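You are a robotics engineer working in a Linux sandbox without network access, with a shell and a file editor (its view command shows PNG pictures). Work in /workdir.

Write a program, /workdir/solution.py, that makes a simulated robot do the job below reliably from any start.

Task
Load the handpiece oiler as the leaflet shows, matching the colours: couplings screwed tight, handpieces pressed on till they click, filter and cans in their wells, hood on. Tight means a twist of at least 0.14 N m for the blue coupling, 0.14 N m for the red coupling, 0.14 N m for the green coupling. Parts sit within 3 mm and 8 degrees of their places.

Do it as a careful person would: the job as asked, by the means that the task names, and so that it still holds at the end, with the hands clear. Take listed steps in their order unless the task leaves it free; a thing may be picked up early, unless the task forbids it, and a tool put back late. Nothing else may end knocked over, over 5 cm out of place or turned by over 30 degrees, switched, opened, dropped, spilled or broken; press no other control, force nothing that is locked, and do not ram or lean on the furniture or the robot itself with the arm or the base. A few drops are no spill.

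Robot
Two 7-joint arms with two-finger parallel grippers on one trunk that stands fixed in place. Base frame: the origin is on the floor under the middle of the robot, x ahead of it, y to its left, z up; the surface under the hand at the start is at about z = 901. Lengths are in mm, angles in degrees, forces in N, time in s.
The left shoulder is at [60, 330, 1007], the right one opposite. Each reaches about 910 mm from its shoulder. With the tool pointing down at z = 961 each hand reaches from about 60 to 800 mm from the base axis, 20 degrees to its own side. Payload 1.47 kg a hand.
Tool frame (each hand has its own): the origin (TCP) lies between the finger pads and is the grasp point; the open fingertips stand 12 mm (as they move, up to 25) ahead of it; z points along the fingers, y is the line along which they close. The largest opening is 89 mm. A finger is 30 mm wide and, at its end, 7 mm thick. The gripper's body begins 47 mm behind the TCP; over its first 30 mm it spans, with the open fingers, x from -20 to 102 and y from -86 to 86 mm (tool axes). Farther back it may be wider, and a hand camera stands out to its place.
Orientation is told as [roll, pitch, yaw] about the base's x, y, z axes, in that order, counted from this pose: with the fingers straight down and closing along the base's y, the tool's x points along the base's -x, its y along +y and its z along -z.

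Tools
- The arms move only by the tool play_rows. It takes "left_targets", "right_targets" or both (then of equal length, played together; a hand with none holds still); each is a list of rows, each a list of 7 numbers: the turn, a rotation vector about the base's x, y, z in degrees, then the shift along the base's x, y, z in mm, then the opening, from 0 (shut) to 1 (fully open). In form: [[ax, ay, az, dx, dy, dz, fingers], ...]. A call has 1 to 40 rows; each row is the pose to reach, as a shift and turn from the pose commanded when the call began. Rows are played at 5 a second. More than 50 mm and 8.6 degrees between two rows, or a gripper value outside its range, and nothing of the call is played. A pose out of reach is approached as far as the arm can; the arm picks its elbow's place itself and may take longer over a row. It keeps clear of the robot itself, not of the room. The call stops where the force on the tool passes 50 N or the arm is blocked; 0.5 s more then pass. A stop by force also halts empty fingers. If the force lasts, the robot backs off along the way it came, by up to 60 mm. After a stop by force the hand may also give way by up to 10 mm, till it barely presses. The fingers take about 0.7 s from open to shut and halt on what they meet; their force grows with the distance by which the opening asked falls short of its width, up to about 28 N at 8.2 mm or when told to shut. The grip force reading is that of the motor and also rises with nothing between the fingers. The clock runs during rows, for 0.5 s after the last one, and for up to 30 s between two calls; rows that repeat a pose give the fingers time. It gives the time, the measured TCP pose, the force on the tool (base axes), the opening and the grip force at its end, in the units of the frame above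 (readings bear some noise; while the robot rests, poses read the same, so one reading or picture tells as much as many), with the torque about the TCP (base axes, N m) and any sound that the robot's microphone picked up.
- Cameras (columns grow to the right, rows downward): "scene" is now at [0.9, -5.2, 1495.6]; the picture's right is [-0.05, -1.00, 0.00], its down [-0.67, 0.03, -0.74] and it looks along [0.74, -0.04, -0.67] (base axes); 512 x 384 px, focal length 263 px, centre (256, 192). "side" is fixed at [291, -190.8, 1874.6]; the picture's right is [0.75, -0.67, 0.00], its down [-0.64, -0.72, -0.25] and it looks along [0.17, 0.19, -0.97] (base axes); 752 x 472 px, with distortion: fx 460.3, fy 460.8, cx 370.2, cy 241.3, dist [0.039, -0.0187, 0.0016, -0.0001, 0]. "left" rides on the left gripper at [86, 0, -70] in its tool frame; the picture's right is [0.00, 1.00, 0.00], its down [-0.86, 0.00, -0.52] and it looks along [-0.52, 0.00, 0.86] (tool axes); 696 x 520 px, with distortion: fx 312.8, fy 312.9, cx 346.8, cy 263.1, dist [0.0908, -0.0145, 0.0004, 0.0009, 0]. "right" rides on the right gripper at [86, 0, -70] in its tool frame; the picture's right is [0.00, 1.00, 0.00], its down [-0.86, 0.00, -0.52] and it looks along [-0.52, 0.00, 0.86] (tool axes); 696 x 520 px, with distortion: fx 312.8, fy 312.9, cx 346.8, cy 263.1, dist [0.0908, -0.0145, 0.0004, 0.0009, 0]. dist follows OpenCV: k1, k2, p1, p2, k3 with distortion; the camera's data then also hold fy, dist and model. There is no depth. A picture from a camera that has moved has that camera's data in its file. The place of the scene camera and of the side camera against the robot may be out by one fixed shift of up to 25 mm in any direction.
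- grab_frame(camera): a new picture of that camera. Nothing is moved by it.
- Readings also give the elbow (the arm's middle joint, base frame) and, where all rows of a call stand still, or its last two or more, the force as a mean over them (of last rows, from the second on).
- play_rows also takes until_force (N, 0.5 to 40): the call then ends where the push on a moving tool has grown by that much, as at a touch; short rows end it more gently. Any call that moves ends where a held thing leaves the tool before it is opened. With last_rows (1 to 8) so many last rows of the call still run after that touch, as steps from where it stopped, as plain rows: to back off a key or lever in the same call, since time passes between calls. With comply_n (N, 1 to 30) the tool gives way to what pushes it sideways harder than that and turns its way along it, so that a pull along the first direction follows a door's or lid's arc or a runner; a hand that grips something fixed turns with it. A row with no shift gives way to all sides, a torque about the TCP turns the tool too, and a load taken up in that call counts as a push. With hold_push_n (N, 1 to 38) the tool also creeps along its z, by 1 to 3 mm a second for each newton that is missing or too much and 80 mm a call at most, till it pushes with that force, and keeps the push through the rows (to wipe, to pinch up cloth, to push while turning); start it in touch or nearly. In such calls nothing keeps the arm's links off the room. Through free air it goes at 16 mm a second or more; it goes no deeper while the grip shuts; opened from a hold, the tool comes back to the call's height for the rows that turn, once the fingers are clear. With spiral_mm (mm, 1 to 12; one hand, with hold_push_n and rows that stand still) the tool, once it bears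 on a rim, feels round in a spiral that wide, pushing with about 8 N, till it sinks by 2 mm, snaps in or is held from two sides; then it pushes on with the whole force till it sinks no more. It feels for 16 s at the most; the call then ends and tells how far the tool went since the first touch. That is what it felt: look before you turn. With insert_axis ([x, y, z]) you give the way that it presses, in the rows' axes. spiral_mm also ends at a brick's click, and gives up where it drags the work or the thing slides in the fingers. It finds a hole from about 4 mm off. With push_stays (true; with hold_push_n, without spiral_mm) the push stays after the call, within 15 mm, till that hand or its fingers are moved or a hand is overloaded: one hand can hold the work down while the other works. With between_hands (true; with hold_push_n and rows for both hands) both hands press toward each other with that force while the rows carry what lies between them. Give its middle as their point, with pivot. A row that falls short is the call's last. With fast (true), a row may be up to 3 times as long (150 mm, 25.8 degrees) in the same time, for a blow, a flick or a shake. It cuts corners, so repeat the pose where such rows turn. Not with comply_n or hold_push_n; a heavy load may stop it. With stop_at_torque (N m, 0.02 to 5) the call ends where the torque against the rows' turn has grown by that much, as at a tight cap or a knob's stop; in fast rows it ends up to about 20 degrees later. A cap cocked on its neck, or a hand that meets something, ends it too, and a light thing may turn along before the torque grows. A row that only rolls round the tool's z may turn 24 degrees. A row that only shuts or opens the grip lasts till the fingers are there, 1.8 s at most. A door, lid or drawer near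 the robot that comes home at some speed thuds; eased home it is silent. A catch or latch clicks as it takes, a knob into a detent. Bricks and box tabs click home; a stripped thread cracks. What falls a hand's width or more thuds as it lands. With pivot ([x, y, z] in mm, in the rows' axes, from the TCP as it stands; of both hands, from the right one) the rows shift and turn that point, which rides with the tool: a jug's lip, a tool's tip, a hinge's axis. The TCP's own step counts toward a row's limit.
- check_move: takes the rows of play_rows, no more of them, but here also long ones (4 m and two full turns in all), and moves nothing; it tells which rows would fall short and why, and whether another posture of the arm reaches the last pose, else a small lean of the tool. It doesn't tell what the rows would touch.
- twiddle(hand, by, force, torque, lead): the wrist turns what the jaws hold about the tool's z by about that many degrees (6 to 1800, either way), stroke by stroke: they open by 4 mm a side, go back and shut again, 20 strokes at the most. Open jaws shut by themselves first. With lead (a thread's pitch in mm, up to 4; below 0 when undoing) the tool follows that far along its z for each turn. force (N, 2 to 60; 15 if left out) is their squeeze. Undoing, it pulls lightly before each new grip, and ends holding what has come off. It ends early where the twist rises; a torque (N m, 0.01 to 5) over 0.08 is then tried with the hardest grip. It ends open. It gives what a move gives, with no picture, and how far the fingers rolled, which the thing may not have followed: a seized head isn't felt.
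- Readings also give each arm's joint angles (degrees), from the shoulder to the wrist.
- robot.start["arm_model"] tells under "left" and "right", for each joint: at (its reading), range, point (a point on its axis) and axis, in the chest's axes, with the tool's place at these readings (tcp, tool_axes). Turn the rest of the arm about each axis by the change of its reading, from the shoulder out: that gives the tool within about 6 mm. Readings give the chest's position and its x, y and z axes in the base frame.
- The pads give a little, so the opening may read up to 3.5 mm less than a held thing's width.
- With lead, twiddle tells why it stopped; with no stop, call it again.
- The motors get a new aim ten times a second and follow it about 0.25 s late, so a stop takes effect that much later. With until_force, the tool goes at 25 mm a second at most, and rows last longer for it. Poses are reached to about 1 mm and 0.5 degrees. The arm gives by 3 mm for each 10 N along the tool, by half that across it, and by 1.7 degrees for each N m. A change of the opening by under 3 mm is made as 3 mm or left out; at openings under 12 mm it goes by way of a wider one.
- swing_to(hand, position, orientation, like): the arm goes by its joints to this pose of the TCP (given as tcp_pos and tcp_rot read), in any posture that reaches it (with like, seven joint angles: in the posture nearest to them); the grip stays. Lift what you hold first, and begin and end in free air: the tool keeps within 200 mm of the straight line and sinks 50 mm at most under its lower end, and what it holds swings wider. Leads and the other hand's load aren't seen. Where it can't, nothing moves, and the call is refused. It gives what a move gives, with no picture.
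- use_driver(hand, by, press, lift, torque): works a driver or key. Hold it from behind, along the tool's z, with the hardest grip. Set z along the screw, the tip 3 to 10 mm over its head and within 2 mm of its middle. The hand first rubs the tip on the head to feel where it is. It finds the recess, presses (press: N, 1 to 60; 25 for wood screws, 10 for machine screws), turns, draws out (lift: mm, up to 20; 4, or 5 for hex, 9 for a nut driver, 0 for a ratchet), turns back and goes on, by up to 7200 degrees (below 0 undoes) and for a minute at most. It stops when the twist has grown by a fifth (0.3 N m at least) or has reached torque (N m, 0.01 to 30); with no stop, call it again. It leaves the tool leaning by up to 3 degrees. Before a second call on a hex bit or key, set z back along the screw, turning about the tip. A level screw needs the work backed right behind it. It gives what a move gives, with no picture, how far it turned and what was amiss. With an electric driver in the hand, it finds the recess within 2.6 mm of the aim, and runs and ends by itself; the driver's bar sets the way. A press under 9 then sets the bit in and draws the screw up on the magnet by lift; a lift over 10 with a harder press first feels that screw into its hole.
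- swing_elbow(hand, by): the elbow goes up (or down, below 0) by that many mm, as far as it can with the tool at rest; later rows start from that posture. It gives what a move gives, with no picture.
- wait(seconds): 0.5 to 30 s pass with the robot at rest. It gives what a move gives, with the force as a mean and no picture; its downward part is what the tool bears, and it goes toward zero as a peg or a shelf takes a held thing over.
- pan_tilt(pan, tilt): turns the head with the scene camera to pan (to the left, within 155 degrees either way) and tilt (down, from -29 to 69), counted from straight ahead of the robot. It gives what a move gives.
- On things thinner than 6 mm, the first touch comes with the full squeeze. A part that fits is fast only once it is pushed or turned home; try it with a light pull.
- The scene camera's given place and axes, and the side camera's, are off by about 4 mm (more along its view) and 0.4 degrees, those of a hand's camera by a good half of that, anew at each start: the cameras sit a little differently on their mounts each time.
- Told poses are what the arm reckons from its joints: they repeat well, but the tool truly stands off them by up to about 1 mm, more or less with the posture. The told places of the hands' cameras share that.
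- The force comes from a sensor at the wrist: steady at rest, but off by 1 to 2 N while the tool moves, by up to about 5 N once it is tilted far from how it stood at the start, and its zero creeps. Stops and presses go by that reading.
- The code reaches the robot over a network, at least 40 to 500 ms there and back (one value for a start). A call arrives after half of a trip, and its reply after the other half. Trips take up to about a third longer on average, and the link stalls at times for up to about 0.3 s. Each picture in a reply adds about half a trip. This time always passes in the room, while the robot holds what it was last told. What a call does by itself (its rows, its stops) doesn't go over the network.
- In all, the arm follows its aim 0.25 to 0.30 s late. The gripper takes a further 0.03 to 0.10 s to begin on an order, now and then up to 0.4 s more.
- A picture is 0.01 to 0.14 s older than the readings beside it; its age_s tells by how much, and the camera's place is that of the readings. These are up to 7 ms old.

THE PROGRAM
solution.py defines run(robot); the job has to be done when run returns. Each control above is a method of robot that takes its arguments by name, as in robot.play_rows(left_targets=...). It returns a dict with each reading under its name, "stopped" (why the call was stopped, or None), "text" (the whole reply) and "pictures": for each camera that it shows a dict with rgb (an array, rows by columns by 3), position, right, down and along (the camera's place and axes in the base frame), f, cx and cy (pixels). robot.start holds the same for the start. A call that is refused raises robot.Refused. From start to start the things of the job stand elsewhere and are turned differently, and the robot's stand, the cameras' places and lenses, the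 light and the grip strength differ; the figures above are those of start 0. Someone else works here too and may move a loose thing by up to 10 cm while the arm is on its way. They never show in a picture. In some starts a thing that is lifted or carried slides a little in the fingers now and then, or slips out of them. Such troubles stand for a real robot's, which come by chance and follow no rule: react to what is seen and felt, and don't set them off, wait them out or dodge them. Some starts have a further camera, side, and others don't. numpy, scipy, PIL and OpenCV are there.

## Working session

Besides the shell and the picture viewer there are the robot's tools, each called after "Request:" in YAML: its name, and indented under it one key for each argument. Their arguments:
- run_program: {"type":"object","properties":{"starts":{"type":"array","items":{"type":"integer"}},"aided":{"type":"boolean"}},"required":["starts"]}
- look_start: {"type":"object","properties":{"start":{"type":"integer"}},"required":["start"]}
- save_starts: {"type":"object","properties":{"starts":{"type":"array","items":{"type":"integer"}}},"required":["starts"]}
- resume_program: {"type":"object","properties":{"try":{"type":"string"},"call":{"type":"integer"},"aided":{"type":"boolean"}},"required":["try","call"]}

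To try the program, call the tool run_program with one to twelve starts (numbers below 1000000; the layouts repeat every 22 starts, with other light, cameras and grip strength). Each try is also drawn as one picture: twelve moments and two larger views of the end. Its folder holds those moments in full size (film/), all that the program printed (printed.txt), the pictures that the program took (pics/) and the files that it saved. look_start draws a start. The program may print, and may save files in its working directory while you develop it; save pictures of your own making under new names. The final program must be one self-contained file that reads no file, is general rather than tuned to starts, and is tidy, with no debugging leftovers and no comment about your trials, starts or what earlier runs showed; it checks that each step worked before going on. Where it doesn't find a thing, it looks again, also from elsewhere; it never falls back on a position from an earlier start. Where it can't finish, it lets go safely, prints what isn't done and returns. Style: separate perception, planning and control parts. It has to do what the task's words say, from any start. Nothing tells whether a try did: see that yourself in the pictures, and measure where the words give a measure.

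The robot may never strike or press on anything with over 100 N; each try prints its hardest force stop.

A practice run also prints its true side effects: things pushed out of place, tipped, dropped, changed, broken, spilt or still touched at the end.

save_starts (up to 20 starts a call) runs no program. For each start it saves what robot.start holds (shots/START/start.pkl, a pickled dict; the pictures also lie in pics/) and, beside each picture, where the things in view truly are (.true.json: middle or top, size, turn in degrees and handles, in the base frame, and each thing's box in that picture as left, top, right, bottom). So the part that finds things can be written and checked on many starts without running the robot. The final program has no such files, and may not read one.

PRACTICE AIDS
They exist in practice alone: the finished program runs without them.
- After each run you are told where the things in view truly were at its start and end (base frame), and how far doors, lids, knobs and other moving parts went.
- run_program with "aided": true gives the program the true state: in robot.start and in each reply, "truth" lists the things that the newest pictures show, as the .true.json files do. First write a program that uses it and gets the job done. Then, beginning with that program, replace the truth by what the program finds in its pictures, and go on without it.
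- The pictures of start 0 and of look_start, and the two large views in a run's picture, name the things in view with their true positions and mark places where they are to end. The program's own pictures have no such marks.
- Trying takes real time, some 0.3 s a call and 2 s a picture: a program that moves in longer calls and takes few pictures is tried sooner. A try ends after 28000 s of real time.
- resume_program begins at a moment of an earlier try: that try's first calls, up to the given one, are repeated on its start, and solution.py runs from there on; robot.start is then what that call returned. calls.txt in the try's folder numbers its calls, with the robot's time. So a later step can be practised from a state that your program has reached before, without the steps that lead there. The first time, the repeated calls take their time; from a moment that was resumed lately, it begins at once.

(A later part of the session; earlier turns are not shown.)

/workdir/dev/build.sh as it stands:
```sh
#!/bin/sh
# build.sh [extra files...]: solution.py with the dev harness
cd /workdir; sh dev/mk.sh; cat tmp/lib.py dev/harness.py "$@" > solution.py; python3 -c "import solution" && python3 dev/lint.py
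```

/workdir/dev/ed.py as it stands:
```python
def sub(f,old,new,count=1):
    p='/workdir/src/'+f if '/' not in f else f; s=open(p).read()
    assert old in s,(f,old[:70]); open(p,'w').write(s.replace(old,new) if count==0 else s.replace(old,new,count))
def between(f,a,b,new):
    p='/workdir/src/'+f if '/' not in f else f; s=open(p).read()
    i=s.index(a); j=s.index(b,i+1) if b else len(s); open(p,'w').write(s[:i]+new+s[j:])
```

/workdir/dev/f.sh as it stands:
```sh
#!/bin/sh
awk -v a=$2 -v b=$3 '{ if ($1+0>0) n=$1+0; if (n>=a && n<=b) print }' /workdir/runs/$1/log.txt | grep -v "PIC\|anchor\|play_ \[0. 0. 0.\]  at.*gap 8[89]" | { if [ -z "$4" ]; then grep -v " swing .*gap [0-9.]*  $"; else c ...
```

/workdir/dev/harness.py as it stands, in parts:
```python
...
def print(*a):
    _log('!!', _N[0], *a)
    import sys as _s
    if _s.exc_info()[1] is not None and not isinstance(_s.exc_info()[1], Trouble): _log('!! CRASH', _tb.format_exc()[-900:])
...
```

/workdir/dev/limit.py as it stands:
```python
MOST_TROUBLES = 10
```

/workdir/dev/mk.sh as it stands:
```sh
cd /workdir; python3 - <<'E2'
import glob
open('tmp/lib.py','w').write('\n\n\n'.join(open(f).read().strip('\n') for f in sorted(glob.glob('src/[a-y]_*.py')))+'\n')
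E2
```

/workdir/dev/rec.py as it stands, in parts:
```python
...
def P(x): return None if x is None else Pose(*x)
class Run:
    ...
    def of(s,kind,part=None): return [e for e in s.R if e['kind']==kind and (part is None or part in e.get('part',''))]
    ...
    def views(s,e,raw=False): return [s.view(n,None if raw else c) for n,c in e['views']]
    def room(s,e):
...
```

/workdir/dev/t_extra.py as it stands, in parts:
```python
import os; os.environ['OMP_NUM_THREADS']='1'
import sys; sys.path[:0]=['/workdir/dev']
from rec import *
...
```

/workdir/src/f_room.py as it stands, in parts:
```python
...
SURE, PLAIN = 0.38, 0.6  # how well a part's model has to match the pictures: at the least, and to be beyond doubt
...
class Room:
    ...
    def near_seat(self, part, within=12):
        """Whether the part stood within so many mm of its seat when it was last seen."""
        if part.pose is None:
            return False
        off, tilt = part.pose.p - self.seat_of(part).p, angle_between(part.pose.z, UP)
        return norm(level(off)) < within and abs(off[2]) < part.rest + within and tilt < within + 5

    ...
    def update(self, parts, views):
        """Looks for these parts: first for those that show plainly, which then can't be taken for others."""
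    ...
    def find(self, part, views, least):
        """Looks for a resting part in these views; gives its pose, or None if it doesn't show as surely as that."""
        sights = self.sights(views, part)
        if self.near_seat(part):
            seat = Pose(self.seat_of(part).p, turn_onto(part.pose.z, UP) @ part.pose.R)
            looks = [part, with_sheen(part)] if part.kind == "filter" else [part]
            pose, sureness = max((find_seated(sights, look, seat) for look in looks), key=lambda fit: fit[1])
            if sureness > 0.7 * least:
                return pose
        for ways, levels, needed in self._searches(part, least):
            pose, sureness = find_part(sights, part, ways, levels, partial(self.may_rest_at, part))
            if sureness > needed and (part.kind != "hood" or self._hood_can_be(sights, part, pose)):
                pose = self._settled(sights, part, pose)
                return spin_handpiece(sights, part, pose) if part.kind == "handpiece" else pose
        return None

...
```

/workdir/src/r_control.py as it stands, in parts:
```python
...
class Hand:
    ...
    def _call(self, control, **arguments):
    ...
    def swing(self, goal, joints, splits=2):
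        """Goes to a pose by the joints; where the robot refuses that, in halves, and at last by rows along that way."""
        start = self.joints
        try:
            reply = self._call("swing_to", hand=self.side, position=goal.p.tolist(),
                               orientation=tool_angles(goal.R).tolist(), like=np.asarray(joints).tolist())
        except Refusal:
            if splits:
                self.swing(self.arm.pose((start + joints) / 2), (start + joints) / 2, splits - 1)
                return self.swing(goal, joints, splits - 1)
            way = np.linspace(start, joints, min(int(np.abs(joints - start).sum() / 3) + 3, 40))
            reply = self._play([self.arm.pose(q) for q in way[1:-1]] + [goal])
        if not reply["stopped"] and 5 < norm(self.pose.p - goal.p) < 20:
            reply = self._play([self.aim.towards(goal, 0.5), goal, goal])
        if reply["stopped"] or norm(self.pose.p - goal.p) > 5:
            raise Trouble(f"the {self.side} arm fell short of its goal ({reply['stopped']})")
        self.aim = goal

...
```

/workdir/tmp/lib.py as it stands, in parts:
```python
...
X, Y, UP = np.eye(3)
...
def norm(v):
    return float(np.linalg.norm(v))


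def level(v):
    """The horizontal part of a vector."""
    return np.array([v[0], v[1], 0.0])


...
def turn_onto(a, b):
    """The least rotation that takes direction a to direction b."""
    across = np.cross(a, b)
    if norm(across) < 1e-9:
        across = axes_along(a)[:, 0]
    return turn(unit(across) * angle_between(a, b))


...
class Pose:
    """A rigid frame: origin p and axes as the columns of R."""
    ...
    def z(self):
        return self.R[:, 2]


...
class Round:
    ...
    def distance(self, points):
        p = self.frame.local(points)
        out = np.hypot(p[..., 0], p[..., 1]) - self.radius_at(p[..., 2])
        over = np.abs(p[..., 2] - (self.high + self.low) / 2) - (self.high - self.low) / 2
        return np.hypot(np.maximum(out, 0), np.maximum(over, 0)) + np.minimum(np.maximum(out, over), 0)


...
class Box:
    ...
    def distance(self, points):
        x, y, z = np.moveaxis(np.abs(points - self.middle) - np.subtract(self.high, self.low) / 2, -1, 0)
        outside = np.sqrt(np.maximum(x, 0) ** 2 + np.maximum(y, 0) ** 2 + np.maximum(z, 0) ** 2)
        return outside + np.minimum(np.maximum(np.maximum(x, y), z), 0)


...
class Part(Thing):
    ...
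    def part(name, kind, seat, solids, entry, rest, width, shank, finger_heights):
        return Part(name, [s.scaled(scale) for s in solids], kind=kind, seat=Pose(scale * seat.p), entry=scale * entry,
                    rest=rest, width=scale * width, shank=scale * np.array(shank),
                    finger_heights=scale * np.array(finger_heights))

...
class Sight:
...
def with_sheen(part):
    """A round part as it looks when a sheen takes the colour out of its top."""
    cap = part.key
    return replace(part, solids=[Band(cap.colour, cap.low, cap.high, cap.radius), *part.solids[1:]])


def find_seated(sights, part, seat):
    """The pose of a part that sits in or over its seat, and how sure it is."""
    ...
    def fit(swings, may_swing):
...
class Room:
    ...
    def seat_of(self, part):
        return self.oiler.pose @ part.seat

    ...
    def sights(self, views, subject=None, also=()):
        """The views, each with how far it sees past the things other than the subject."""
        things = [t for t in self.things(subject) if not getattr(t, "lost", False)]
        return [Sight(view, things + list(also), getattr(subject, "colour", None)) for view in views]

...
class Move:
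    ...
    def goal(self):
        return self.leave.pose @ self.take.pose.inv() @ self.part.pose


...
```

View /workdir/tmp/m.png

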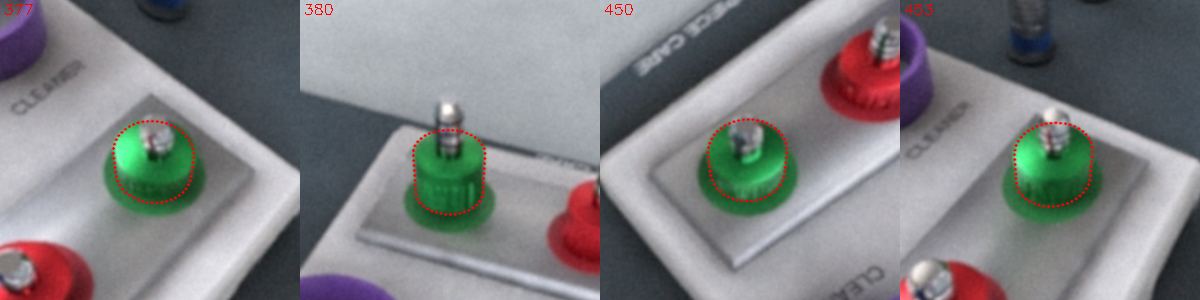

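```bash
cd /workdir; cat > /tmp/a.py <<'E'
import os; os.environ['OMP_NUM_THREADS']='1'
import sys; sys.path.insert(0,'/workdir/dev')
from rec import *
from multiprocessing import Pool
from collections import defaultdict
def one(d):
    R=Run(d); out=[]; seen=set()
    for e in R.of('find'):
        if e['n'] in seen or not e['views']: continue
        seen.add(e['n']); room=R.room(e)
        if len(e['views'])<10 and len(seen)%3: continue
        V=R.views(e)
        for p in room.parts:
            t=e['truth'].get(p.name); seat=room.seat_of(p)
            if t and norm(level(np.array(t['centre'])-seat.p))<30: continue
            out.append((p.kind,len(V)>=10,round(float(find_seated(room.sights(V,p),replace(p,kind='x'),seat)[1]),2),d[-12:],e['n']))
    return out
with Pool(2) as pool: A=sum(pool.map(one,sorted(glob.glob('/workdir/runs/021_*'))),[])
D=defaultdict(list)
for a in A: D[a[:2]].append(a[2:])
for k,v in sorted(D.items()): print(k,len(v),sorted(v)[-3:])
E
time python3 /tmp/a.py
```

```text
('can', False) 186 [(0.3, '021_start310', 255), (0.38, '021_start315', 181), (0.42, '021_start308', 447)]
('can', True) 56 [(0.15, '021_start316', 33), (0.16, '021_start214', 846), (0.16, '021_start308', 33)]
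('coupling', False) 46 [(0.09, '021_start308', 170), (0.1, '021_start312', 168), (0.21, '021_start312', 115)]
('coupling', True) 46 [(0.1, '021_start311', 33), (0.2, '021_start308', 82), (0.24, '021_start308', 33)]
('filter', False) 76 [(0.08, '021_start316', 109), (0.11, '021_start113', 216), (0.11, '021_start315', 181)]
('filter', True) 21 [(0.04, '021_start308', 374), (0.05, '021_start308', 418), (0.06, '021_start308', 486)]
('handpiece', False) 150 [(0.32, '021_start308', 447), (0.35, '021_start308', 447), (0.42, '021_start309', 213)]
('handpiece', True) 63 [(0.32, '021_start308', 374), (0.32, '021_start308', 374), (0.32, '021_start308', 486)]
('hood', False) 105 [(0.12, '021_start113', 807), (0.26, '021_start214', 990), (0.35, '021_start214', 766)]
('hood', True) 30 [(0.03, '021_start214', 33), (0.03, '021_start214', 716), (0.04, '021_start316', 33)]
real	1m3.499s
user	1m55.592s
sys	0m2.729s
```

```bash
cd /workdir; cat > /tmp/e.py <<'E'
import sys; sys.path.insert(0,'/workdir/dev')
from ed import *
between('f_room.py','''        if self.near_seat(part):
            seat =''','''        for ways, levels, needed''','''        expected = self.near_seat(part)
        if expected or (least < PLAIN and (part.lost or self.oiler.distance(part.centre) < 25)):
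            seat = self.seat_of(part)
            seat = Pose(seat.p, turn_onto(part.pose.z, UP) @ part.pose.R) if expected else seat
            looks = [part, with_sheen(part)] if part.kind == "filter" else [part]
            pose, sureness = max((find_seated(sights, look, seat) for look in looks), key=lambda fit: fit[1])
            if sureness > (0.7 if expected else 1.2) * least:
                return pose
''')
E
python3 /tmp/e.py; sh dev/mk.sh; python3 dev/lint.py; cat > /tmp/a.py <<'E'
import sys,time; sys.path.insert(0,'/workdir/dev')
from rec import *
R=Run('021_start308'); seen=set()
for e in R.of('find','green coupling'):
    if not 280<e['n']<545 or e['n'] in seen: continue
    seen.add(e['n']); room=R.room(e); p=room.P[e['part']]; V=R.views(e); room.update([p],V); print(e['n'],len(V),p.lost or (p.pose.p-room.seat_of(p).p,round(p.pose.z[2],2)))
p=room.P['blue handpiece']; p.lost=True; t=time.time(); room.update([p],[]); print(p.lost,time.time()-t)
E
python3 /tmp/a.py; sed -n '/^class Arm/,$p' src/p_kin.py
```

```text
lint done
312 10 (array([0.4, 0.2, 3.8]), np.float64(1.0))
323 3 True
334 3 (array([ 0.5, -0.5,  6.2]), np.float64(1.0))
341 2 (array([ 0.6, -0.1,  5.9]), np.float64(1.0))
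374 10 (array([0.4, 0.3, 4.3]), np.float64(1.0))
380 2 (array([ 0.3, -0.6,  6.5]), np.float64(1.0))
418 10 (array([-0. ,  0.1,  3.8]), np.float64(1.0))
428 3 True
438 3 True
447 3 (array([19. ,  2.1,  7. ]), np.float64(0.0))
453 2 (array([ 0.4, -0.8,  7.6]), np.float64(1.0))
486 10 (array([0.4, 0.3, 4.4]), np.float64(1.0))
497 3 True
507 3 True
516 3 True
526 3 True
536 3 (array([-0.4, -0.4,  6.6]), np.float64(1.0))
542 2 (array([ 1.3, -0.4,  7. ]), np.float64(1.0))
class Arm:
    """Kinematics of one arm, from the model that the robot tells."""

    REACH_WEIGHT = 250.0

    def __init__(self, model, chest):
        self.zero = np.array(model["at"], float)
        self.low, self.high = np.array(model["range"], float).T
        self.points = chest.at(model["point"])
        self.axes = unit(np.array(model["axis"], float) @ chest.R.T)
        x, _, z = np.array(model["tool_axes"], float) @ chest.R.T
        self.tool = Pose(chest.at(model["tcp"]), axes_along(z, x))
        self.shoulder = self.points[0]
        self.skew = np.array([np.cross(np.eye(3), a) for a in self.axes])
        self.skew2 = self.skew @ self.skew

    def forward(self, q):
        """For postures (n, 7): the joints' points and axes, and the tool's place and axes."""
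        angles = np.radians(np.atleast_2d(q) - self.zero)
        n = len(angles)
        turns = (np.eye(3) + np.sin(angles)[..., None, None] * self.skew
                 + (1 - np.cos(angles))[..., None, None] * self.skew2)
        R, t = np.tile(np.eye(3), (n, 1, 1)), np.zeros((n, 3))
        points, axes = np.empty((n, 7, 3)), np.empty((n, 7, 3))
        for i in range(7):
            points[:, i] = R @ self.points[i] + t
            axes[:, i] = R @ self.axes[i]
            R = R @ turns[:, i]
            t = points[:, i] - R @ self.points[i]
        return points, axes, R @ self.tool.p + t, R @ self.tool.R

    def pose(self, q):
        _, _, p, R = self.forward(q)
        return Pose(p[0], R[0])

    def _linearised(self, q, goal_p, goal_R):
        points, axes, p, R = self.forward(q)
        J = np.concatenate([np.cross(axes, p[:, None] - points) / self.REACH_WEIGHT, axes], 2).transpose(0, 2, 1)
        twist = Rotation.from_matrix(goal_R @ R.transpose(0, 2, 1)).as_rotvec()
        return J, np.concatenate([(goal_p - p) / self.REACH_WEIGHT, twist], 1)

    def _stepped(self, q, goal_p, goal_R, steps, free=(1,) * 7):
        q = np.array(q, float)
        for _ in range(steps):
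            J, error = self._linearised(q, goal_p, goal_R)
            J = J * free
            error *= np.minimum(1, 0.45 / np.maximum(np.linalg.norm(error, axis=1, keepdims=True), 1e-9))
            gram = J @ J.transpose(0, 2, 1) + (1e-3 + 0.1 * (error ** 2).sum(1))[:, None, None] * np.eye(6)
            q += np.degrees((J.transpose(0, 2, 1) @ np.linalg.solve(gram, error[..., None]))[..., 0])
        return q

    def track(self, q, goal_p, goal_R, steps=6):
        """Postures that reach the goals with the least joint travel from q, and how easy each is.

        The ease is below 0 where a goal is missed, and grows with the distance from limits and singular postures.
        """
        q = self._stepped(q, goal_p, goal_R, steps)
        return q, self.ease(q, goal_p, goal_R)

    def ease(self, q, goal_p, goal_R):
        J, error = self._linearised(q, goal_p, goal_R)
        agility = np.sqrt(np.maximum(np.linalg.eigvalsh(J @ J.transpose(0, 2, 1))[:, 0], 0))
        room = np.minimum(q - self.low, self.high - q).min(1)
        ease = np.minimum((agility - 0.09) / 0.15, (room - 6) / 25)
        return np.where(np.linalg.norm(error, axis=1) < 0.006, np.minimum(ease, 1), -1.0)

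    def allows(self, q):
        return ((q > self.low + 3) & (q < self.high - 3)).all(1)

    def raised(self, q, degrees):
        """The posture with the whole arm swung upward at the shoulder."""
        points, axes, tool, _ = self.forward(q)
        return q + degrees * np.sign(np.cross(axes[0, 1], tool[0] - points[0, 1])[2]) * np.eye(7)[1]

    def solve(self, goal_p, goal_R):
        """Elbow-up postures for the goals, and their ease."""
        goal_p, goal_R = np.atleast_2d(goal_p), np.reshape(goal_R, (-1, 3, 3))
        q, ease = self._solved(goal_p, goal_R, [0, 10, 0, 90, 0, 80, 0])
        awkward = np.flatnonzero(((ease < 0) | (np.abs(q[:, 4]) > 90)) & (goal_R[:, 2, 2] > -0.75))
        if len(awkward):
            other, other_ease = self._solved(goal_p[awkward], goal_R[awkward], [0, 10, 0, 125, 0, -35, 0])
            bent, other_bent = (np.abs(a[:, 4]) + np.abs(a[:, 5] - 80) for a in (q[awkward], other))
            better = np.where(ease[awkward] < 0, other_bent < 200, (other_ease >= 0) & (other_bent < bent))
            q[awkward[better]], ease[awkward[better]] = other[better], other_ease[better]
        return q, ease

    def _solved(self, goal_p, goal_R, seed):
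        wrist = goal_p - 247 * goal_R[:, :, 2] - self.shoulder
        q = np.tile(np.array(seed, float), (len(goal_p), 1))
        q[:, 0] = np.sign(self.axes[0, 2]) * np.degrees(np.arctan2(wrist[:, 1], wrist[:, 0]))
        _, axes, _, R = self.forward(q)
        rest = Rotation.from_matrix(goal_R @ R.transpose(0, 2, 1)).as_quat()
        q[:, 6] = wrap(np.degrees(2 * np.arctan2((rest[:, :3] * axes[:, 6]).sum(1), rest[:, 3])))
        q = self._stepped(q, goal_p, goal_R, 12, free=(1, 1, 0, 1, 1, 1, 1))
        q[:, 6] = wrap(q[:, 6])
        return self.track(q, goal_p, goal_R, 3)

    def spine(self, q):
        """Points along the middle of the arm, from the shoulder to the wrist."""
        points, axes, _, _ = self.forward(q)
        shoulder, upper, elbow, wrist = (points[:, i] for i in (1, 2, 3, 5))
        bend = wrist + axes[:, 4] * ((elbow - wrist) * axes[:, 4]).sum(1, keepdims=True)
        return np.stack([shoulder, upper, elbow, bend, wrist], 1)

    def balls(self, q):
        """Middles of balls of ARM_RADIUS that together enclose the arm."""
        shoulder, upper, elbow, bend, wrist = self.spine(q).transpose(1, 0, 2)
        return np.concatenate([np.linspace(shoulder, upper, 4, axis=1)[:, 1:], elbow[:, None],
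                               np.linspace(bend, wrist, 8, axis=1)], 1)

Traceback (most recent call last):
  File "/tmp/a.py", line 7, in <module>
    p=room.P['blue handpiece']; p.lost=True; t=time.time(); room.update([p],[]); print(p.lost,time.time()-t)
                                                            ~~~~~~~~~~~^^^^^^^^
  File "/workdir/tmp/lib.py", line 1118, in update
    pose = self.find(part, views, least)
  File "/workdir/tmp/lib.py", line 1133, in find
    pose, sureness = max((find_seated(sights, look, seat) for look in looks), key=lambda fit: fit[1])
                     ~~~^^^^^^^^^^^^^^^^^^^^^^^^^^^^^^^^^^^^^^^^^^^^^^^^^^^^^^^^^^^^^^^^^^^^^^^^^^^^^
  File "/workdir/tmp/lib.py", line 1133, in <genexpr>
    pose, sureness = max((find_seated(sights, look, seat) for look in looks), key=lambda fit: fit[1])
                          ~~~~~~~~~~~^^^^^^^^^^^^^^^^^^^^
  File "/workdir/tmp/lib.py", line 901, in find_seated
    pose = spin_handpiece(sights, part, pose)
  File "/workdir/tmp/lib.py", line 806, in spin_handpiece
    spins = max(range(0, 360, 8), key=contrast) + np.arange(-20, 21)
            ~~~^^^^^^^^^^^^^^^^^^^^^^^^^^^^^^^^
  File "/workdir/tmp/lib.py", line 804, in contrast
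    return (0.8 * barrels + heads).max(1).sum()
           ~~~~~~~~~~~~~~~~~~~~~~~~~~~^^^
numpy.exceptions.AxisError: axis 1 is out of bounds for array of dimension 1
```

```bash
cd /workdir; cat > /tmp/e.py <<'E'
import sys; sys.path.insert(0,'/workdir/dev')
from ed import *
sub('f_room.py','''        sights = self.sights(views, part)
        expected = self.near_seat(part)
''','''        if not views:
            return None
        sights, expected = self.sights(views, part), self.near_seat(part)
''')
sub('r_control.py','''        if not reply["stopped"] and 5 < norm(self.pose.p - goal.p) < 20:
''','''        if norm(self.pose.p - goal.p) > 5:
            self._call("wait", seconds=1.0)  # the arm may still be settling
        if not reply["stopped"] and 5 < norm(self.pose.p - goal.p) < 20:
''')
E
python3 /tmp/e.py; sh dev/build.sh dev/limit.py; sh dev/f.sh 021_start309 836 890 | cut -c1-160 | grep -v "find_oiler" | head -14
```

```text
lint done
 find splash hood foot [671.9 195. 900.6] tilt 0.0 az 0 yaw 2.1 | TRUE(841) err [-1.1 -0. -1.7] tilt 0 yaw 3
 next_move splash hood: l lean 19 cam 2 open 60 -> l lean 19 cam 2 open 60 seat True merit 2.1
842 1584 l play_ [0. 0. 0.] at [654.6 80.7 1128.0] F [0.3 -1.2 -0.5] gap 60.5 
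 shift_of [0.6 0.5 0. ] foot [672.5 195.5 900.6] tilt 0.0 az 0 yaw 2.1 | TRUE(845) err [-0.5 0.5 -1.7] tilt 0 yaw 3
846 1591 l play_ [10.1 0.9 -54.2] uf4 at [672.6 196.5 1052.5] F [0.3 -1.7 -0.3] gap 60.5 
847 1592 l play_ [0. 0. 0.] at [672.2 195.7 1052.4] F [0.8 -1.9 -0.2] gap 45.2 
848 1594 l play_ [0. 0. 45.] at [673.3 195.3 1098.4] F [0.4 -1.6 0.3] gap 0.0 STOP
!! 848 Trouble: the splash hood slipped out of the fingers.
 find splash hood foot [672.5 197.8 900.6] tilt 0.0 az 0 yaw 0.9 | TRUE(882) err [-1.5 -0.2 -1.7] tilt 0 yaw 1
====== 882 splash hood
 find splash hood foot [674.2 198.3 900.6] tilt 0.0 az 0 yaw 0.9 | TRUE(890) err [0.2 0.3 -1.7] tilt 0 yaw 1
 next_move splash hood: l lean 19 cam 0 open 60 -> l lean 19 cam 2 open 60 seat True merit 2.0
```

Request:
run_program:
  starts: [318,319,320,321,322,323,324,325,326,327,328,329]
  aided: true

```text
start 318: the program ran to its end; ended at 1944 s after 824 calls; force stops 0; side effects: none; picture: runs/022_start318/film.png
truly, at the start (base frame, mm): oil can middle [585.0, 210.0, 963.0], turned 4.0 degrees; cleaner can middle [437.0, 204.0, 956.0], turned -4.0 degrees; mist filter middle [400.0, 310.0, 913.0], turned -79.0 degrees; splash hood middle [661.0, 293.0, 980.0], turned -81.0 degrees; blue coupling middle [762.0, -133.0, 919.0], turned 95.0 degrees; blue-ringed handpiece middle [670.0, -57.0, 957.0], turned -106.0 degrees; red coupling middle [628.0, -163.0, 919.0], turned -143.0 degrees; red-ringed handpiece middle [680.0, -116.0, 957.0], turned -81.0 degrees; green coupling middle [438.0, 109.0, 911.0], turned -151.0 degrees; green-ringed handpiece middle [688.0, -174.0, 957.0], turned -56.0 degrees; folded scrub top middle [709.0, -393.0, 926.0]; handpiece oiler middle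 [614.0, 78.0, 937.0], turned -81.0 degrees; folded scrub top middle [702.0, -388.0, 907.0]; handpiece board middle [609.0, 77.0, 912.0], turned -81.0 degrees
truly, at the end (base frame, mm): oil can middle [655.0, 148.0, 1001.0], turned 72.0 degrees; cleaner can middle [675.0, 23.0, 1001.0], turned -10.0 degrees; mist filter middle [665.0, 85.0, 971.0], turned -9.0 degrees; splash hood middle [577.0, 71.0, 1017.0], turned -81.0 degrees; blue coupling middle [568.0, 128.0, 968.0], turned 106.0 degrees; blue-ringed handpiece middle [571.0, 129.0, 1014.0], turned -82.0 degrees; red coupling middle [577.0, 72.0, 968.0], turned 90.0 degrees; red-ringed handpiece middle [580.0, 72.0, 1014.0], turned -79.0 degrees; green coupling middle [586.0, 15.0, 968.0], turned 135.0 degrees; green-ringed handpiece middle [589.0, 15.0, 1014.0], turned -82.0 degrees; rumpled scrub top middle [527.0, 552.0, 942.0], its own corners (two of the hem, then the upper outer ends) [[549.0, 460.0, 902.0], [506.0, 559.0, 900.0], [666.0, 492.0, 910.0], [478.0, 474.0, 899.0]], the middle of its top edge [541.0, 666.0, 903.0], 12% lying open

start 319: the program ran to its end; ended at 1701 s after 828 calls; force stops 0; side effects: none; picture: runs/022_start319/film.png
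truly, at the start (base frame, mm): oil can middle [578.0, 75.0, 963.0], turned -85.0 degrees; cleaner can middle [437.0, 86.0, 955.0], turned -152.0 degrees; mist filter middle [489.0, 194.0, 931.0], turned -90.0 degrees; splash hood middle [682.0, 138.0, 980.0], turned -82.0 degrees; blue coupling middle [842.0, -325.0, 907.0], turned 179.0 degrees; blue-ringed handpiece middle [683.0, -214.0, 956.0], turned -107.0 degrees; red coupling middle [485.0, -227.0, 907.0], turned 62.0 degrees; red-ringed handpiece middle [692.0, -273.0, 956.0], turned -82.0 degrees; green coupling middle [489.0, 3.0, 915.0], turned 16.0 degrees; green-ringed handpiece middle [700.0, -332.0, 956.0], turned -57.0 degrees; rumpled scrub top middle [548.0, 397.0, 937.0], its own corners (two of the hem, then the upper outer ends) [[569.0, 305.0, 897.0], [528.0, 405.0, 895.0], [687.0, 335.0, 905.0], [499.0, 321.0, 895.0]], the middle of its top edge [565.0, 511.0, 898.0], 12% lying open; handpiece oiler middle [628.0, -78.0, 934.0], turned -82.0 degrees; handpiece board middle [622.0, -79.0, 908.0], turned -82.0 degrees
truly, at the end (base frame, mm): oil can middle [673.0, -3.0, 1003.0], turned -124.0 degrees; cleaner can middle [692.0, -138.0, 1003.0], turned -174.0 degrees; mist filter middle [682.0, -70.0, 971.0], turned -97.0 degrees; splash hood middle [589.0, -84.0, 1021.0], turned -82.0 degrees; blue coupling middle [580.0, -23.0, 968.0], turned -135.0 degrees; blue-ringed handpiece middle [583.0, -22.0, 1017.0], turned -81.0 degrees; red coupling middle [588.0, -84.0, 968.0], turned 53.0 degrees; red-ringed handpiece middle [592.0, -83.0, 1017.0], turned -80.0 degrees; green coupling middle [597.0, -145.0, 968.0], turned 114.0 degrees; green-ringed handpiece middle [600.0, -144.0,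 1017.0], turned -82.0 degrees; rumpled scrub top middle [548.0, 397.0, 937.0], its own corners (two of the hem, then the upper outer ends) [[569.0, 305.0, 897.0], [528.0, 405.0, 895.0], [687.0, 335.0, 905.0], [499.0, 321.0, 895.0]], the middle of its top edge [565.0, 511.0, 898.0], 12% lying open

start 320: the program ran to its end; ended at 1714 s after 856 calls; force stops 0; side effects: none; picture: runs/022_start320/film.png
truly, at the start (base frame, mm): oil can middle [640.0, 116.0, 956.0], turned -95.0 degrees; cleaner can middle [484.0, 337.0, 913.0], turned -175.0 degrees; mist filter middle [683.0, 254.0, 927.0], turned 2.0 degrees; splash hood middle [739.0, 163.0, 972.0], turned -95.0 degrees; blue coupling middle [503.0, -247.0, 913.0], turned 110.0 degrees; blue-ringed handpiece middle [662.0, -186.0, 950.0], turned -120.0 degrees; red coupling middle [510.0, -82.0, 912.0], turned -17.0 degrees; red-ringed handpiece middle [657.0, -246.0, 950.0], turned -95.0 degrees; green coupling middle [610.0, -293.0, 913.0], turned 100.0 degrees; green-ringed handpiece middle [651.0, -307.0, 950.0], turned -70.0 degrees; folded scrub top middle [618.0, -519.0, 921.0]; folded scrub top middle [612.0, -513.0, 902.0]
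truly, at the end (base frame, mm): oil can middle [639.0, 116.0, 956.0], turned -95.0 degrees; cleaner can middle [484.0, 337.0, 913.0], turned -175.0 degrees; mist filter middle [683.0, 254.0, 927.0], turned 2.0 degrees; splash hood middle [739.0, 163.0, 972.0], turned -95.0 degrees; blue coupling middle [608.0, 19.0, 960.0], turned 83.0 degrees; blue-ringed handpiece middle [611.0, 19.0, 1005.0], turned -95.0 degrees; red coupling middle [603.0, -36.0, 960.0], turned 67.0 degrees; red-ringed handpiece middle [616.0, -146.0, 911.0], turned -100.0 degrees; green coupling middle [598.0, -91.0, 960.0], turned 85.0 degrees; green-ringed handpiece middle [651.0, -307.0, 950.0], turned -70.0 degrees; folded scrub top middle [618.0, -519.0, 921.0]; folded scrub top middle [612.0, -513.0, 902.0]

start 321: the program ran to its end; ended at 1427 s after 748 calls; force stops 0; side effects: none; picture: runs/022_start321/film.png
truly, at the start (base frame, mm): oil can middle [662.0, 41.0, 975.0], turned -100.0 degrees; cleaner can middle [577.0, 193.0, 975.0], turned -28.0 degrees; mist filter middle [508.0, 137.0, 925.0], turned 80.0 degrees; splash hood middle [768.0, 76.0, 991.0], turned -100.0 degrees; blue coupling middle [505.0, -232.0, 930.0], turned -125.0 degrees; blue-ringed handpiece middle [661.0, -255.0, 969.0], turned -125.0 degrees; red coupling middle [473.0, -358.0, 930.0], turned -28.0 degrees; red-ringed handpiece middle [651.0, -313.0, 969.0], turned -100.0 degrees; green coupling middle [526.0, -369.0, 930.0], turned 164.0 degrees; green-ringed handpiece middle [640.0, -370.0, 969.0], turned -75.0 degrees; handpiece oiler middle [649.0, -110.0, 948.0], turned -100.0 degrees; handpiece board middle [644.0, -109.0, 924.0], turned -100.0 degrees
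truly, at the end (base frame, mm): oil can middle [711.0, -57.0, 1013.0], turned -125.0 degrees; cleaner can middle [689.0, -182.0, 1013.0], turned -52.0 degrees; mist filter middle [699.0, -119.0, 983.0], turned -4.0 degrees; splash hood middle [612.0, -104.0, 1029.0], turned -100.0 degrees; blue coupling middle [622.0, -47.0, 980.0], turned -35.0 degrees; blue-ringed handpiece middle [626.0, -48.0, 1026.0], turned -101.0 degrees; red coupling middle [612.0, -103.0, 980.0], turned -44.0 degrees; red-ringed handpiece middle [616.0, -104.0, 1026.0], turned -96.0 degrees; green coupling middle [602.0, -160.0, 980.0], turned 38.0 degrees; green-ringed handpiece middle [606.0, -160.0, 1026.0], turned -96.0 degrees; folded scrub top middle [585.0, -586.0, 938.0]; folded scrub top middle [580.0, -579.0, 919.0]

start 322: the program ran to its end; ended at 1614 s after 831 calls; force stops 0; side effects: none; picture: runs/022_start322/film.png
truly, at the start (base frame, mm): oil can middle [648.0, 108.0, 970.0], turned -103.0 degrees; cleaner can middle [576.0, 155.0, 970.0], turned -148.0 degrees; mist filter middle [465.0, -123.0, 919.0], turned 82.0 degrees; splash hood middle [776.0, 106.0, 987.0], turned -98.0 degrees; blue coupling middle [710.0, -348.0, 925.0], turned 122.0 degrees; blue-ringed handpiece middle [678.0, -246.0, 964.0], turned -123.0 degrees; red coupling middle [550.0, -325.0, 925.0], turned -3.0 degrees; red-ringed handpiece middle [669.0, -307.0, 964.0], turned -98.0 degrees; green coupling middle [472.0, -282.0, 915.0], turned 133.0 degrees; green-ringed handpiece middle [660.0, -368.0, 964.0], turned -73.0 degrees; handpiece oiler middle [663.0, -94.0, 943.0], turned -98.0 degrees; handpiece board middle [657.0, -94.0, 918.0], turned -98.0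 degrees
truly, at the end (base frame, mm): oil can middle [723.0, -38.0, 1008.0], turned -111.0 degrees; cleaner can middle [705.0, -165.0, 1008.0], turned 173.0 degrees; mist filter middle [715.0, -102.0, 978.0], turned 3.0 degrees; splash hood middle [625.0, -90.0, 1025.0], turned -98.0 degrees; blue coupling middle [633.0, -31.0, 975.0], turned 51.0 degrees; blue-ringed handpiece middle [636.0, -32.0, 1022.0], turned -98.0 degrees; red coupling middle [625.0, -89.0, 975.0], turned -153.0 degrees; red-ringed handpiece middle [628.0, -90.0, 1022.0], turned -98.0 degrees; green coupling middle [617.0, -147.0, 975.0], turned 22.0 degrees; green-ringed handpiece middle [620.0, -147.0, 1022.0], turned -98.0 degrees; folded scrub top middle [616.0, -572.0, 932.0]; folded scrub top middle [610.0, -566.0, 913.0]

start 323: the program ran to its end; ended at 1682 s after 882 calls; force stops 0; side effects: none; picture: runs/022_start323/film.png
truly, at the start (base frame, mm): oil can middle [538.0, 298.0, 964.0], turned 92.0 degrees; cleaner can middle [375.0, 509.0, 921.0], turned 15.0 degrees; mist filter middle [392.0, 298.0, 914.0], turned 97.0 degrees; splash hood middle [650.0, 378.0, 980.0], turned -84.0 degrees; blue coupling middle [487.0, -114.0, 912.0], turned -90.0 degrees; blue-ringed handpiece middle [641.0, 29.0, 958.0], turned -109.0 degrees; red coupling middle [434.0, 85.0, 910.0], turned -119.0 degrees; red-ringed handpiece middle [648.0, -29.0, 958.0], turned -84.0 degrees; green coupling middle [454.0, -30.0, 912.0], turned -83.0 degrees; green-ringed handpiece middle [654.0, -88.0, 958.0], turned -59.0 degrees; handpiece oiler middle [591.0, 166.0, 938.0], turned -84.0 degrees; handpiece board middle [585.0, 165.0, 914.0], turned -84.0 degrees
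truly, at the end (base frame, mm): oil can middle [636.0, 233.0, 1001.0], turned 99.0 degrees; cleaner can middle [649.0, 110.0, 1001.0], turned -166.0 degrees; mist filter middle [642.0, 171.0, 972.0], turned -138.0 degrees; splash hood middle [555.0, 162.0, 1017.0], turned -84.0 degrees; blue coupling middle [548.0, 218.0, 969.0], turned -56.0 degrees; blue-ringed handpiece middle [552.0, 219.0, 1014.0], turned -86.0 degrees; red coupling middle [554.0, 162.0, 969.0], turned 111.0 degrees; red-ringed handpiece middle [558.0, 162.0, 1014.0], turned -84.0 degrees; green coupling middle [560.0, 106.0, 969.0], turned 0.0 degrees; green-ringed handpiece middle [564.0, 106.0, 1014.0], turned -86.0 degrees; rumpled scrub top middle [525.0, 644.0, 942.0], its own corners (two of the hem, then the upper outer ends) [[546.0, 551.0, 903.0], [506.0, 652.0, 901.0], [664.0, 579.0, 911.0], [476.0, 568.0, 901.0]], the middle of its top edge [547.0, 757.0, 904.0], 12% lying open

start 324: the program ran to its end; ended at 1669 s after 846 calls; force stops 0; side effects: none; picture: runs/022_start324/film.png
truly, at the start (base frame, mm): oil can middle [532.0, 160.0, 975.0], turned -162.0 degrees; cleaner can middle [357.0, 225.0, 930.0], turned 91.0 degrees; mist filter middle [481.0, -101.0, 944.0], turned -109.0 degrees; splash hood middle [670.0, 227.0, 992.0], turned -87.0 degrees; blue coupling middle [585.0, -232.0, 928.0], turned 162.0 degrees; blue-ringed handpiece middle [642.0, -135.0, 968.0], turned -112.0 degrees; red coupling middle [504.0, -166.0, 928.0], turned -49.0 degrees; red-ringed handpiece middle [645.0, -196.0, 968.0], turned -87.0 degrees; green coupling middle [467.0, -281.0, 921.0], turned 130.0 degrees; green-ringed handpiece middle [648.0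, -257.0, 968.0], turned -62.0 degrees; handpiece oiler middle [598.0, 10.0, 947.0], turned -87.0 degrees; handpiece board middle [592.0, 10.0, 921.0], turned -87.0 degrees
truly, at the end (base frame, mm): oil can middle [648.0, 79.0, 1014.0], turned 170.0 degrees; cleaner can middle [655.0, -53.0, 1014.0], turned 144.0 degrees; mist filter middle [652.0, 13.0, 983.0], turned -122.0 degrees; splash hood middle [559.0, 8.0, 1031.0], turned -87.0 degrees; blue coupling middle [555.0, 67.0, 980.0], turned 166.0 degrees; blue-ringed handpiece middle [559.0, 68.0, 1028.0], turned -87.0 degrees; red coupling middle [559.0, 8.0, 980.0], turned 162.0 degrees; red-ringed handpiece middle [562.0, 8.0, 1028.0], turned -84.0 degrees; green coupling middle [562.0, -52.0, 980.0], turned 149.0 degrees; green-ringed handpiece middle [565.0, -52.0, 1028.0], turned -86.0 degrees; rumpled scrub top middle [559.0, 490.0, 951.0], its own corners (two of the hem, then the upper outer ends) [[572.0, 397.0, 911.0], [539.0, 500.0, 909.0], [692.0, 417.0, 919.0], [503.0, 418.0, 908.0]], the middle of its top edge [585.0, 602.0, 912.0], 12% lying open; folded scrub top middle [644.0, -468.0, 936.0]; folded scrub top middle [638.0, -463.0, 917.0]

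start 325: the program ran to its end; ended at 1660 s after 801 calls; force stops 0; side effects: none; picture: runs/022_start325/film.png
truly, at the start (base frame, mm): oil can middle [594.0, 162.0, 966.0], turned -93.0 degrees; cleaner can middle [444.0, 132.0, 959.0], turned 169.0 degrees; mist filter middle [469.0, 5.0, 936.0], turned -2.0 degrees; splash hood middle [693.0, 212.0, 983.0], turned -93.0 degrees; blue coupling middle [532.0, -263.0, 921.0], turned 169.0 degrees; blue-ringed handpiece middle [626.0, -138.0, 960.0], turned -118.0 degrees; red coupling middle [472.0, -69.0, 921.0], turned -168.0 degrees; red-ringed handpiece middle [623.0, -198.0, 960.0], turned -93.0 degrees; green coupling middle [420.0, -221.0, 914.0], turned 179.0 degrees; green-ringed handpiece middle [619.0, -258.0, 960.0], turned -68.0 degrees; handpiece oiler middle [599.0, 8.0, 939.0], turned -93.0 degrees; handpiece board middle [593.0, 8.0, 914.0], turned -93.0 degrees
truly, at the end (base frame, mm): oil can middle [655.0, 69.0, 1004.0], turned -81.0 degrees; cleaner can middle [647.0, -59.0, 1004.0], turned 150.0 degrees; mist filter middle [650.0, 5.0, 974.0], turned 10.0 degrees; splash hood middle [561.0, 10.0, 1021.0], turned -93.0 degrees; blue coupling middle [564.0, 67.0, 971.0], turned -116.0 degrees; blue-ringed handpiece middle [567.0, 67.0, 1017.0], turned -94.0 degrees; red coupling middle [561.0, 10.0, 971.0], turned -120.0 degrees; red-ringed handpiece middle [564.0, 9.0, 1018.0], turned -92.0 degrees; green coupling middle [557.0, -48.0, 971.0], turned -99.0 degrees; green-ringed handpiece middle [561.0, -49.0, 1017.0], turned -94.0 degrees; folded scrub top middle [592.0, -472.0, 929.0]; rumpled scrub top middle [613.0, 490.0, 944.0], its own corners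 (two of the hem, then the upper outer ends) [[616.0, 395.0, 904.0], [595.0, 501.0, 902.0], [737.0, 402.0, 912.0], [550.0, 424.0, 902.0]], the middle of its top edge [652.0, 598.0, 905.0], 12% lying open; folded scrub top middle [586.0, -466.0, 910.0]

start 326: the program ran to its end; ended at 2055 s after 906 calls; force stops 0; side effects: none; picture: runs/022_start326/film.png
truly, at the start (base frame, mm): oil can middle [614.0, 135.0, 972.0], turned -1.0 degrees; cleaner can middle [481.0, 270.0, 964.0], turned 112.0 degrees; mist filter middle [526.0, 141.0, 934.0], turned -147.0 degrees; splash hood middle [776.0, 172.0, 988.0], turned -103.0 degrees; blue coupling middle [436.0, -249.0, 919.0], turned -96.0 degrees; blue-ringed handpiece middle [652.0, -171.0, 965.0], turned -128.0 degrees; red coupling middle [552.0, 72.0, 926.0], turned -5.0 degrees; red-ringed handpiece middle [639.0, -232.0, 965.0], turned -103.0 degrees; green coupling middle [568.0, -268.0, 926.0], turned 12.0 degrees; green-ringed handpiece middle [625.0, -292.0, 965.0], turned -78.0 degrees
truly, at the end (base frame, mm): oil can middle [714.0, 32.0, 1010.0], turned -13.0 degrees; cleaner can middle [686.0, -94.0, 1010.0], turned 99.0 degrees; mist filter middle [700.0, -31.0, 980.0], turned -114.0 degrees; splash hood middle [612.0, -11.0, 1026.0], turned -103.0 degrees; blue coupling middle [624.0, 46.0, 976.0], turned -76.0 degrees; blue-ringed handpiece middle [628.0, 45.0, 1023.0], turned -102.0 degrees; red coupling middle [612.0, -11.0, 976.0], turned -56.0 degrees; red-ringed handpiece middle [615.0, -12.0, 1023.0], turned -102.0 degrees; green coupling middle [599.0, -68.0, 976.0], turned -97.0 degrees; green-ringed handpiece middle [602.0, -69.0, 1023.0],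 turned -101.0 degrees; folded scrub top middle [565.0, -492.0, 934.0]; folded scrub top middle [560.0, -486.0, 915.0]

start 327: the program ran to its end; ended at 1963 s after 1017 calls; force stops 0; side effects: none; picture: runs/022_start327/film.png
truly, at the start (base frame, mm): oil can middle [613.0, 36.0, 972.0], turned -158.0 degrees; cleaner can middle [481.0, -88.0, 964.0], turned -50.0 degrees; mist filter middle [465.0, -184.0, 935.0], turned 64.0 degrees; splash hood middle [750.0, 1.0, 988.0], turned -100.0 degrees; blue coupling middle [450.0, -259.0, 920.0], turned -95.0 degrees; blue-ringed handpiece middle [642.0, -332.0, 966.0], turned -125.0 degrees; red coupling middle [676.0, -485.0, 928.0], turned -103.0 degrees; red-ringed handpiece middle [631.0, -390.0, 966.0], turned -100.0 degrees; green coupling middle [564.0, -416.0, 928.0], turned 37.0 degrees; green-ringed handpiece middle [620.0, -448.0, 966.0], turned -75.0 degrees; folded scrub top middle [566.0, -662.0, 936.0]; folded scrub top middle [561.0, -656.0, 917.0]
truly, at the end (base frame, mm): oil can middle [693.0, -134.0, 1009.0], turned -168.0 degrees; cleaner can middle [670.0, -257.0, 1009.0], turned -75.0 degrees; mist filter middle [681.0, -196.0, 980.0], turned 53.0 degrees; splash hood middle [595.0, -179.0, 1025.0], turned -100.0 degrees; blue coupling middle [605.0, -124.0, 977.0], turned 122.0 degrees; blue-ringed handpiece middle [608.0, -125.0, 1022.0], turned -99.0 degrees; red coupling middle [595.0, -180.0, 977.0], turned -132.0 degrees; red-ringed handpiece middle [598.0, -180.0, 1022.0], turned -99.0 degrees; green coupling middle [585.0, -236.0, 977.0], turned 116.0 degrees; green-ringed handpiece middle [588.0, -236.0, 1022.0], turned -103.0 degrees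; folded scrub top middle [566.0, -662.0, 936.0]; folded scrub top middle [561.0, -656.0, 917.0]

start 328: the program ran to its end; ended at 1939 s after 870 calls; force stops 0; side effects: none; picture: runs/022_start328/film.png
truly, at the start (base frame, mm): oil can middle [557.0, 236.0, 965.0], turned 140.0 degrees; cleaner can middle [481.0, 287.0, 965.0], turned 76.0 degrees; mist filter middle [436.0, 124.0, 912.0], turned 96.0 degrees; splash hood middle [682.0, 275.0, 982.0], turned -85.0 degrees; blue coupling middle [551.0, -204.0, 918.0], turned -34.0 degrees; blue-ringed handpiece middle [665.0, -81.0, 958.0], turned -110.0 degrees; red coupling middle [477.0, -142.0, 910.0], turned 7.0 degrees; red-ringed handpiece middle [670.0, -140.0, 958.0], turned -85.0 degrees; green coupling middle [609.0, -241.0, 918.0], turned -116.0 degrees; green-ringed handpiece middle [675.0, -200.0, 958.0], turned -60.0 degrees; handpiece oiler middle [617.0, 60.0, 937.0], turned -85.0 degrees; handpiece board middle [611.0, 59.0, 910.0], turned -85.0 degrees
truly, at the end (base frame, mm): oil can middle [665.0, 130.0, 1005.0], turned 101.0 degrees; cleaner can middle [678.0, -3.0, 1005.0], turned 50.0 degrees; mist filter middle [672.0, 64.0, 974.0], turned -6.0 degrees; splash hood middle [578.0, 56.0, 1022.0], turned -85.0 degrees; blue coupling middle [572.0, 117.0, 970.0], turned -9.0 degrees; blue-ringed handpiece middle [576.0, 117.0, 1019.0], turned -83.0 degrees; red coupling middle [577.0, 56.0, 970.0], turned -39.0 degrees; red-ringed handpiece middle [581.0, 56.0, 1019.0], turned -84.0 degrees; green coupling middle [583.0, -5.0, 970.0], turned 1.0 degrees; green-ringed handpiece middle [586.0, -4.0, 1019.0], turned -84.0 degrees; rumpled scrub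 top middle [563.0, 539.0, 940.0], its own corners (two of the hem, then the upper outer ends) [[579.0, 446.0, 900.0], [543.0, 548.0, 898.0], [699.0, 469.0, 908.0], [510.0, 465.0, 898.0]], the middle of its top edge [586.0, 652.0, 901.0], 12% lying open

start 329: the program ran to its end; ended at 1907 s after 1002 calls; force stops 0; side effects: none; picture: runs/022_start329/film.png
truly, at the start (base frame, mm): oil can middle [603.0, 228.0, 958.0], turned -26.0 degrees; cleaner can middle [543.0, 341.0, 958.0], turned 172.0 degrees; mist filter middle [439.0, 163.0, 907.0], turned -86.0 degrees; splash hood middle [699.0, 284.0, 974.0], turned -83.0 degrees; blue coupling middle [485.0, -56.0, 905.0], turned 152.0 degrees; blue-ringed handpiece middle [694.0, -76.0, 952.0], turned -108.0 degrees; red coupling middle [568.0, -204.0, 913.0], turned 49.0 degrees; red-ringed handpiece middle [702.0, -137.0, 952.0], turned -83.0 degrees; green coupling middle [443.0, 56.0, 905.0], turned -99.0 degrees; green-ringed handpiece middle [709.0, -197.0, 952.0], turned -58.0 degrees; folded scrub top middle [719.0, -410.0, 921.0]; folded scrub top middle [712.0, -405.0, 902.0]
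truly, at the end (base frame, mm): oil can middle [686.0, 134.0, 996.0], turned -35.0 degrees; cleaner can middle [701.0, 7.0, 996.0], turned 148.0 degrees; mist filter middle [693.0, 68.0, 967.0], turned -94.0 degrees; splash hood middle [604.0, 60.0, 1012.0], turned -83.0 degrees; blue coupling middle [597.0, 117.0, 963.0], turned -66.0 degrees; blue-ringed handpiece middle [600.0, 118.0, 1009.0], turned -80.0 degrees; red coupling middle [604.0, 59.0, 963.0], turned -70.0 degrees; red-ringed handpiece middle [607.0, 60.0, 1009.0], turned -84.0 degrees; green coupling middle [611.0, 2.0, 963.0], turned -29.0 degrees; green-ringed handpiece middle [614.0, 2.0, 1009.0], turned -82.0 degrees; rumpled scrub top middle [571.0, 541.0, 936.0], its own corners (two of the hem, then the upper outer ends) [[591.0, 449.0, 896.0], [551.0, 549.0, 894.0], [709.0, 476.0, 904.0], [520.0, 465.0, 894.0]], the middle of its top edge [590.0, 654.0, 897.0], 12% lying open
```

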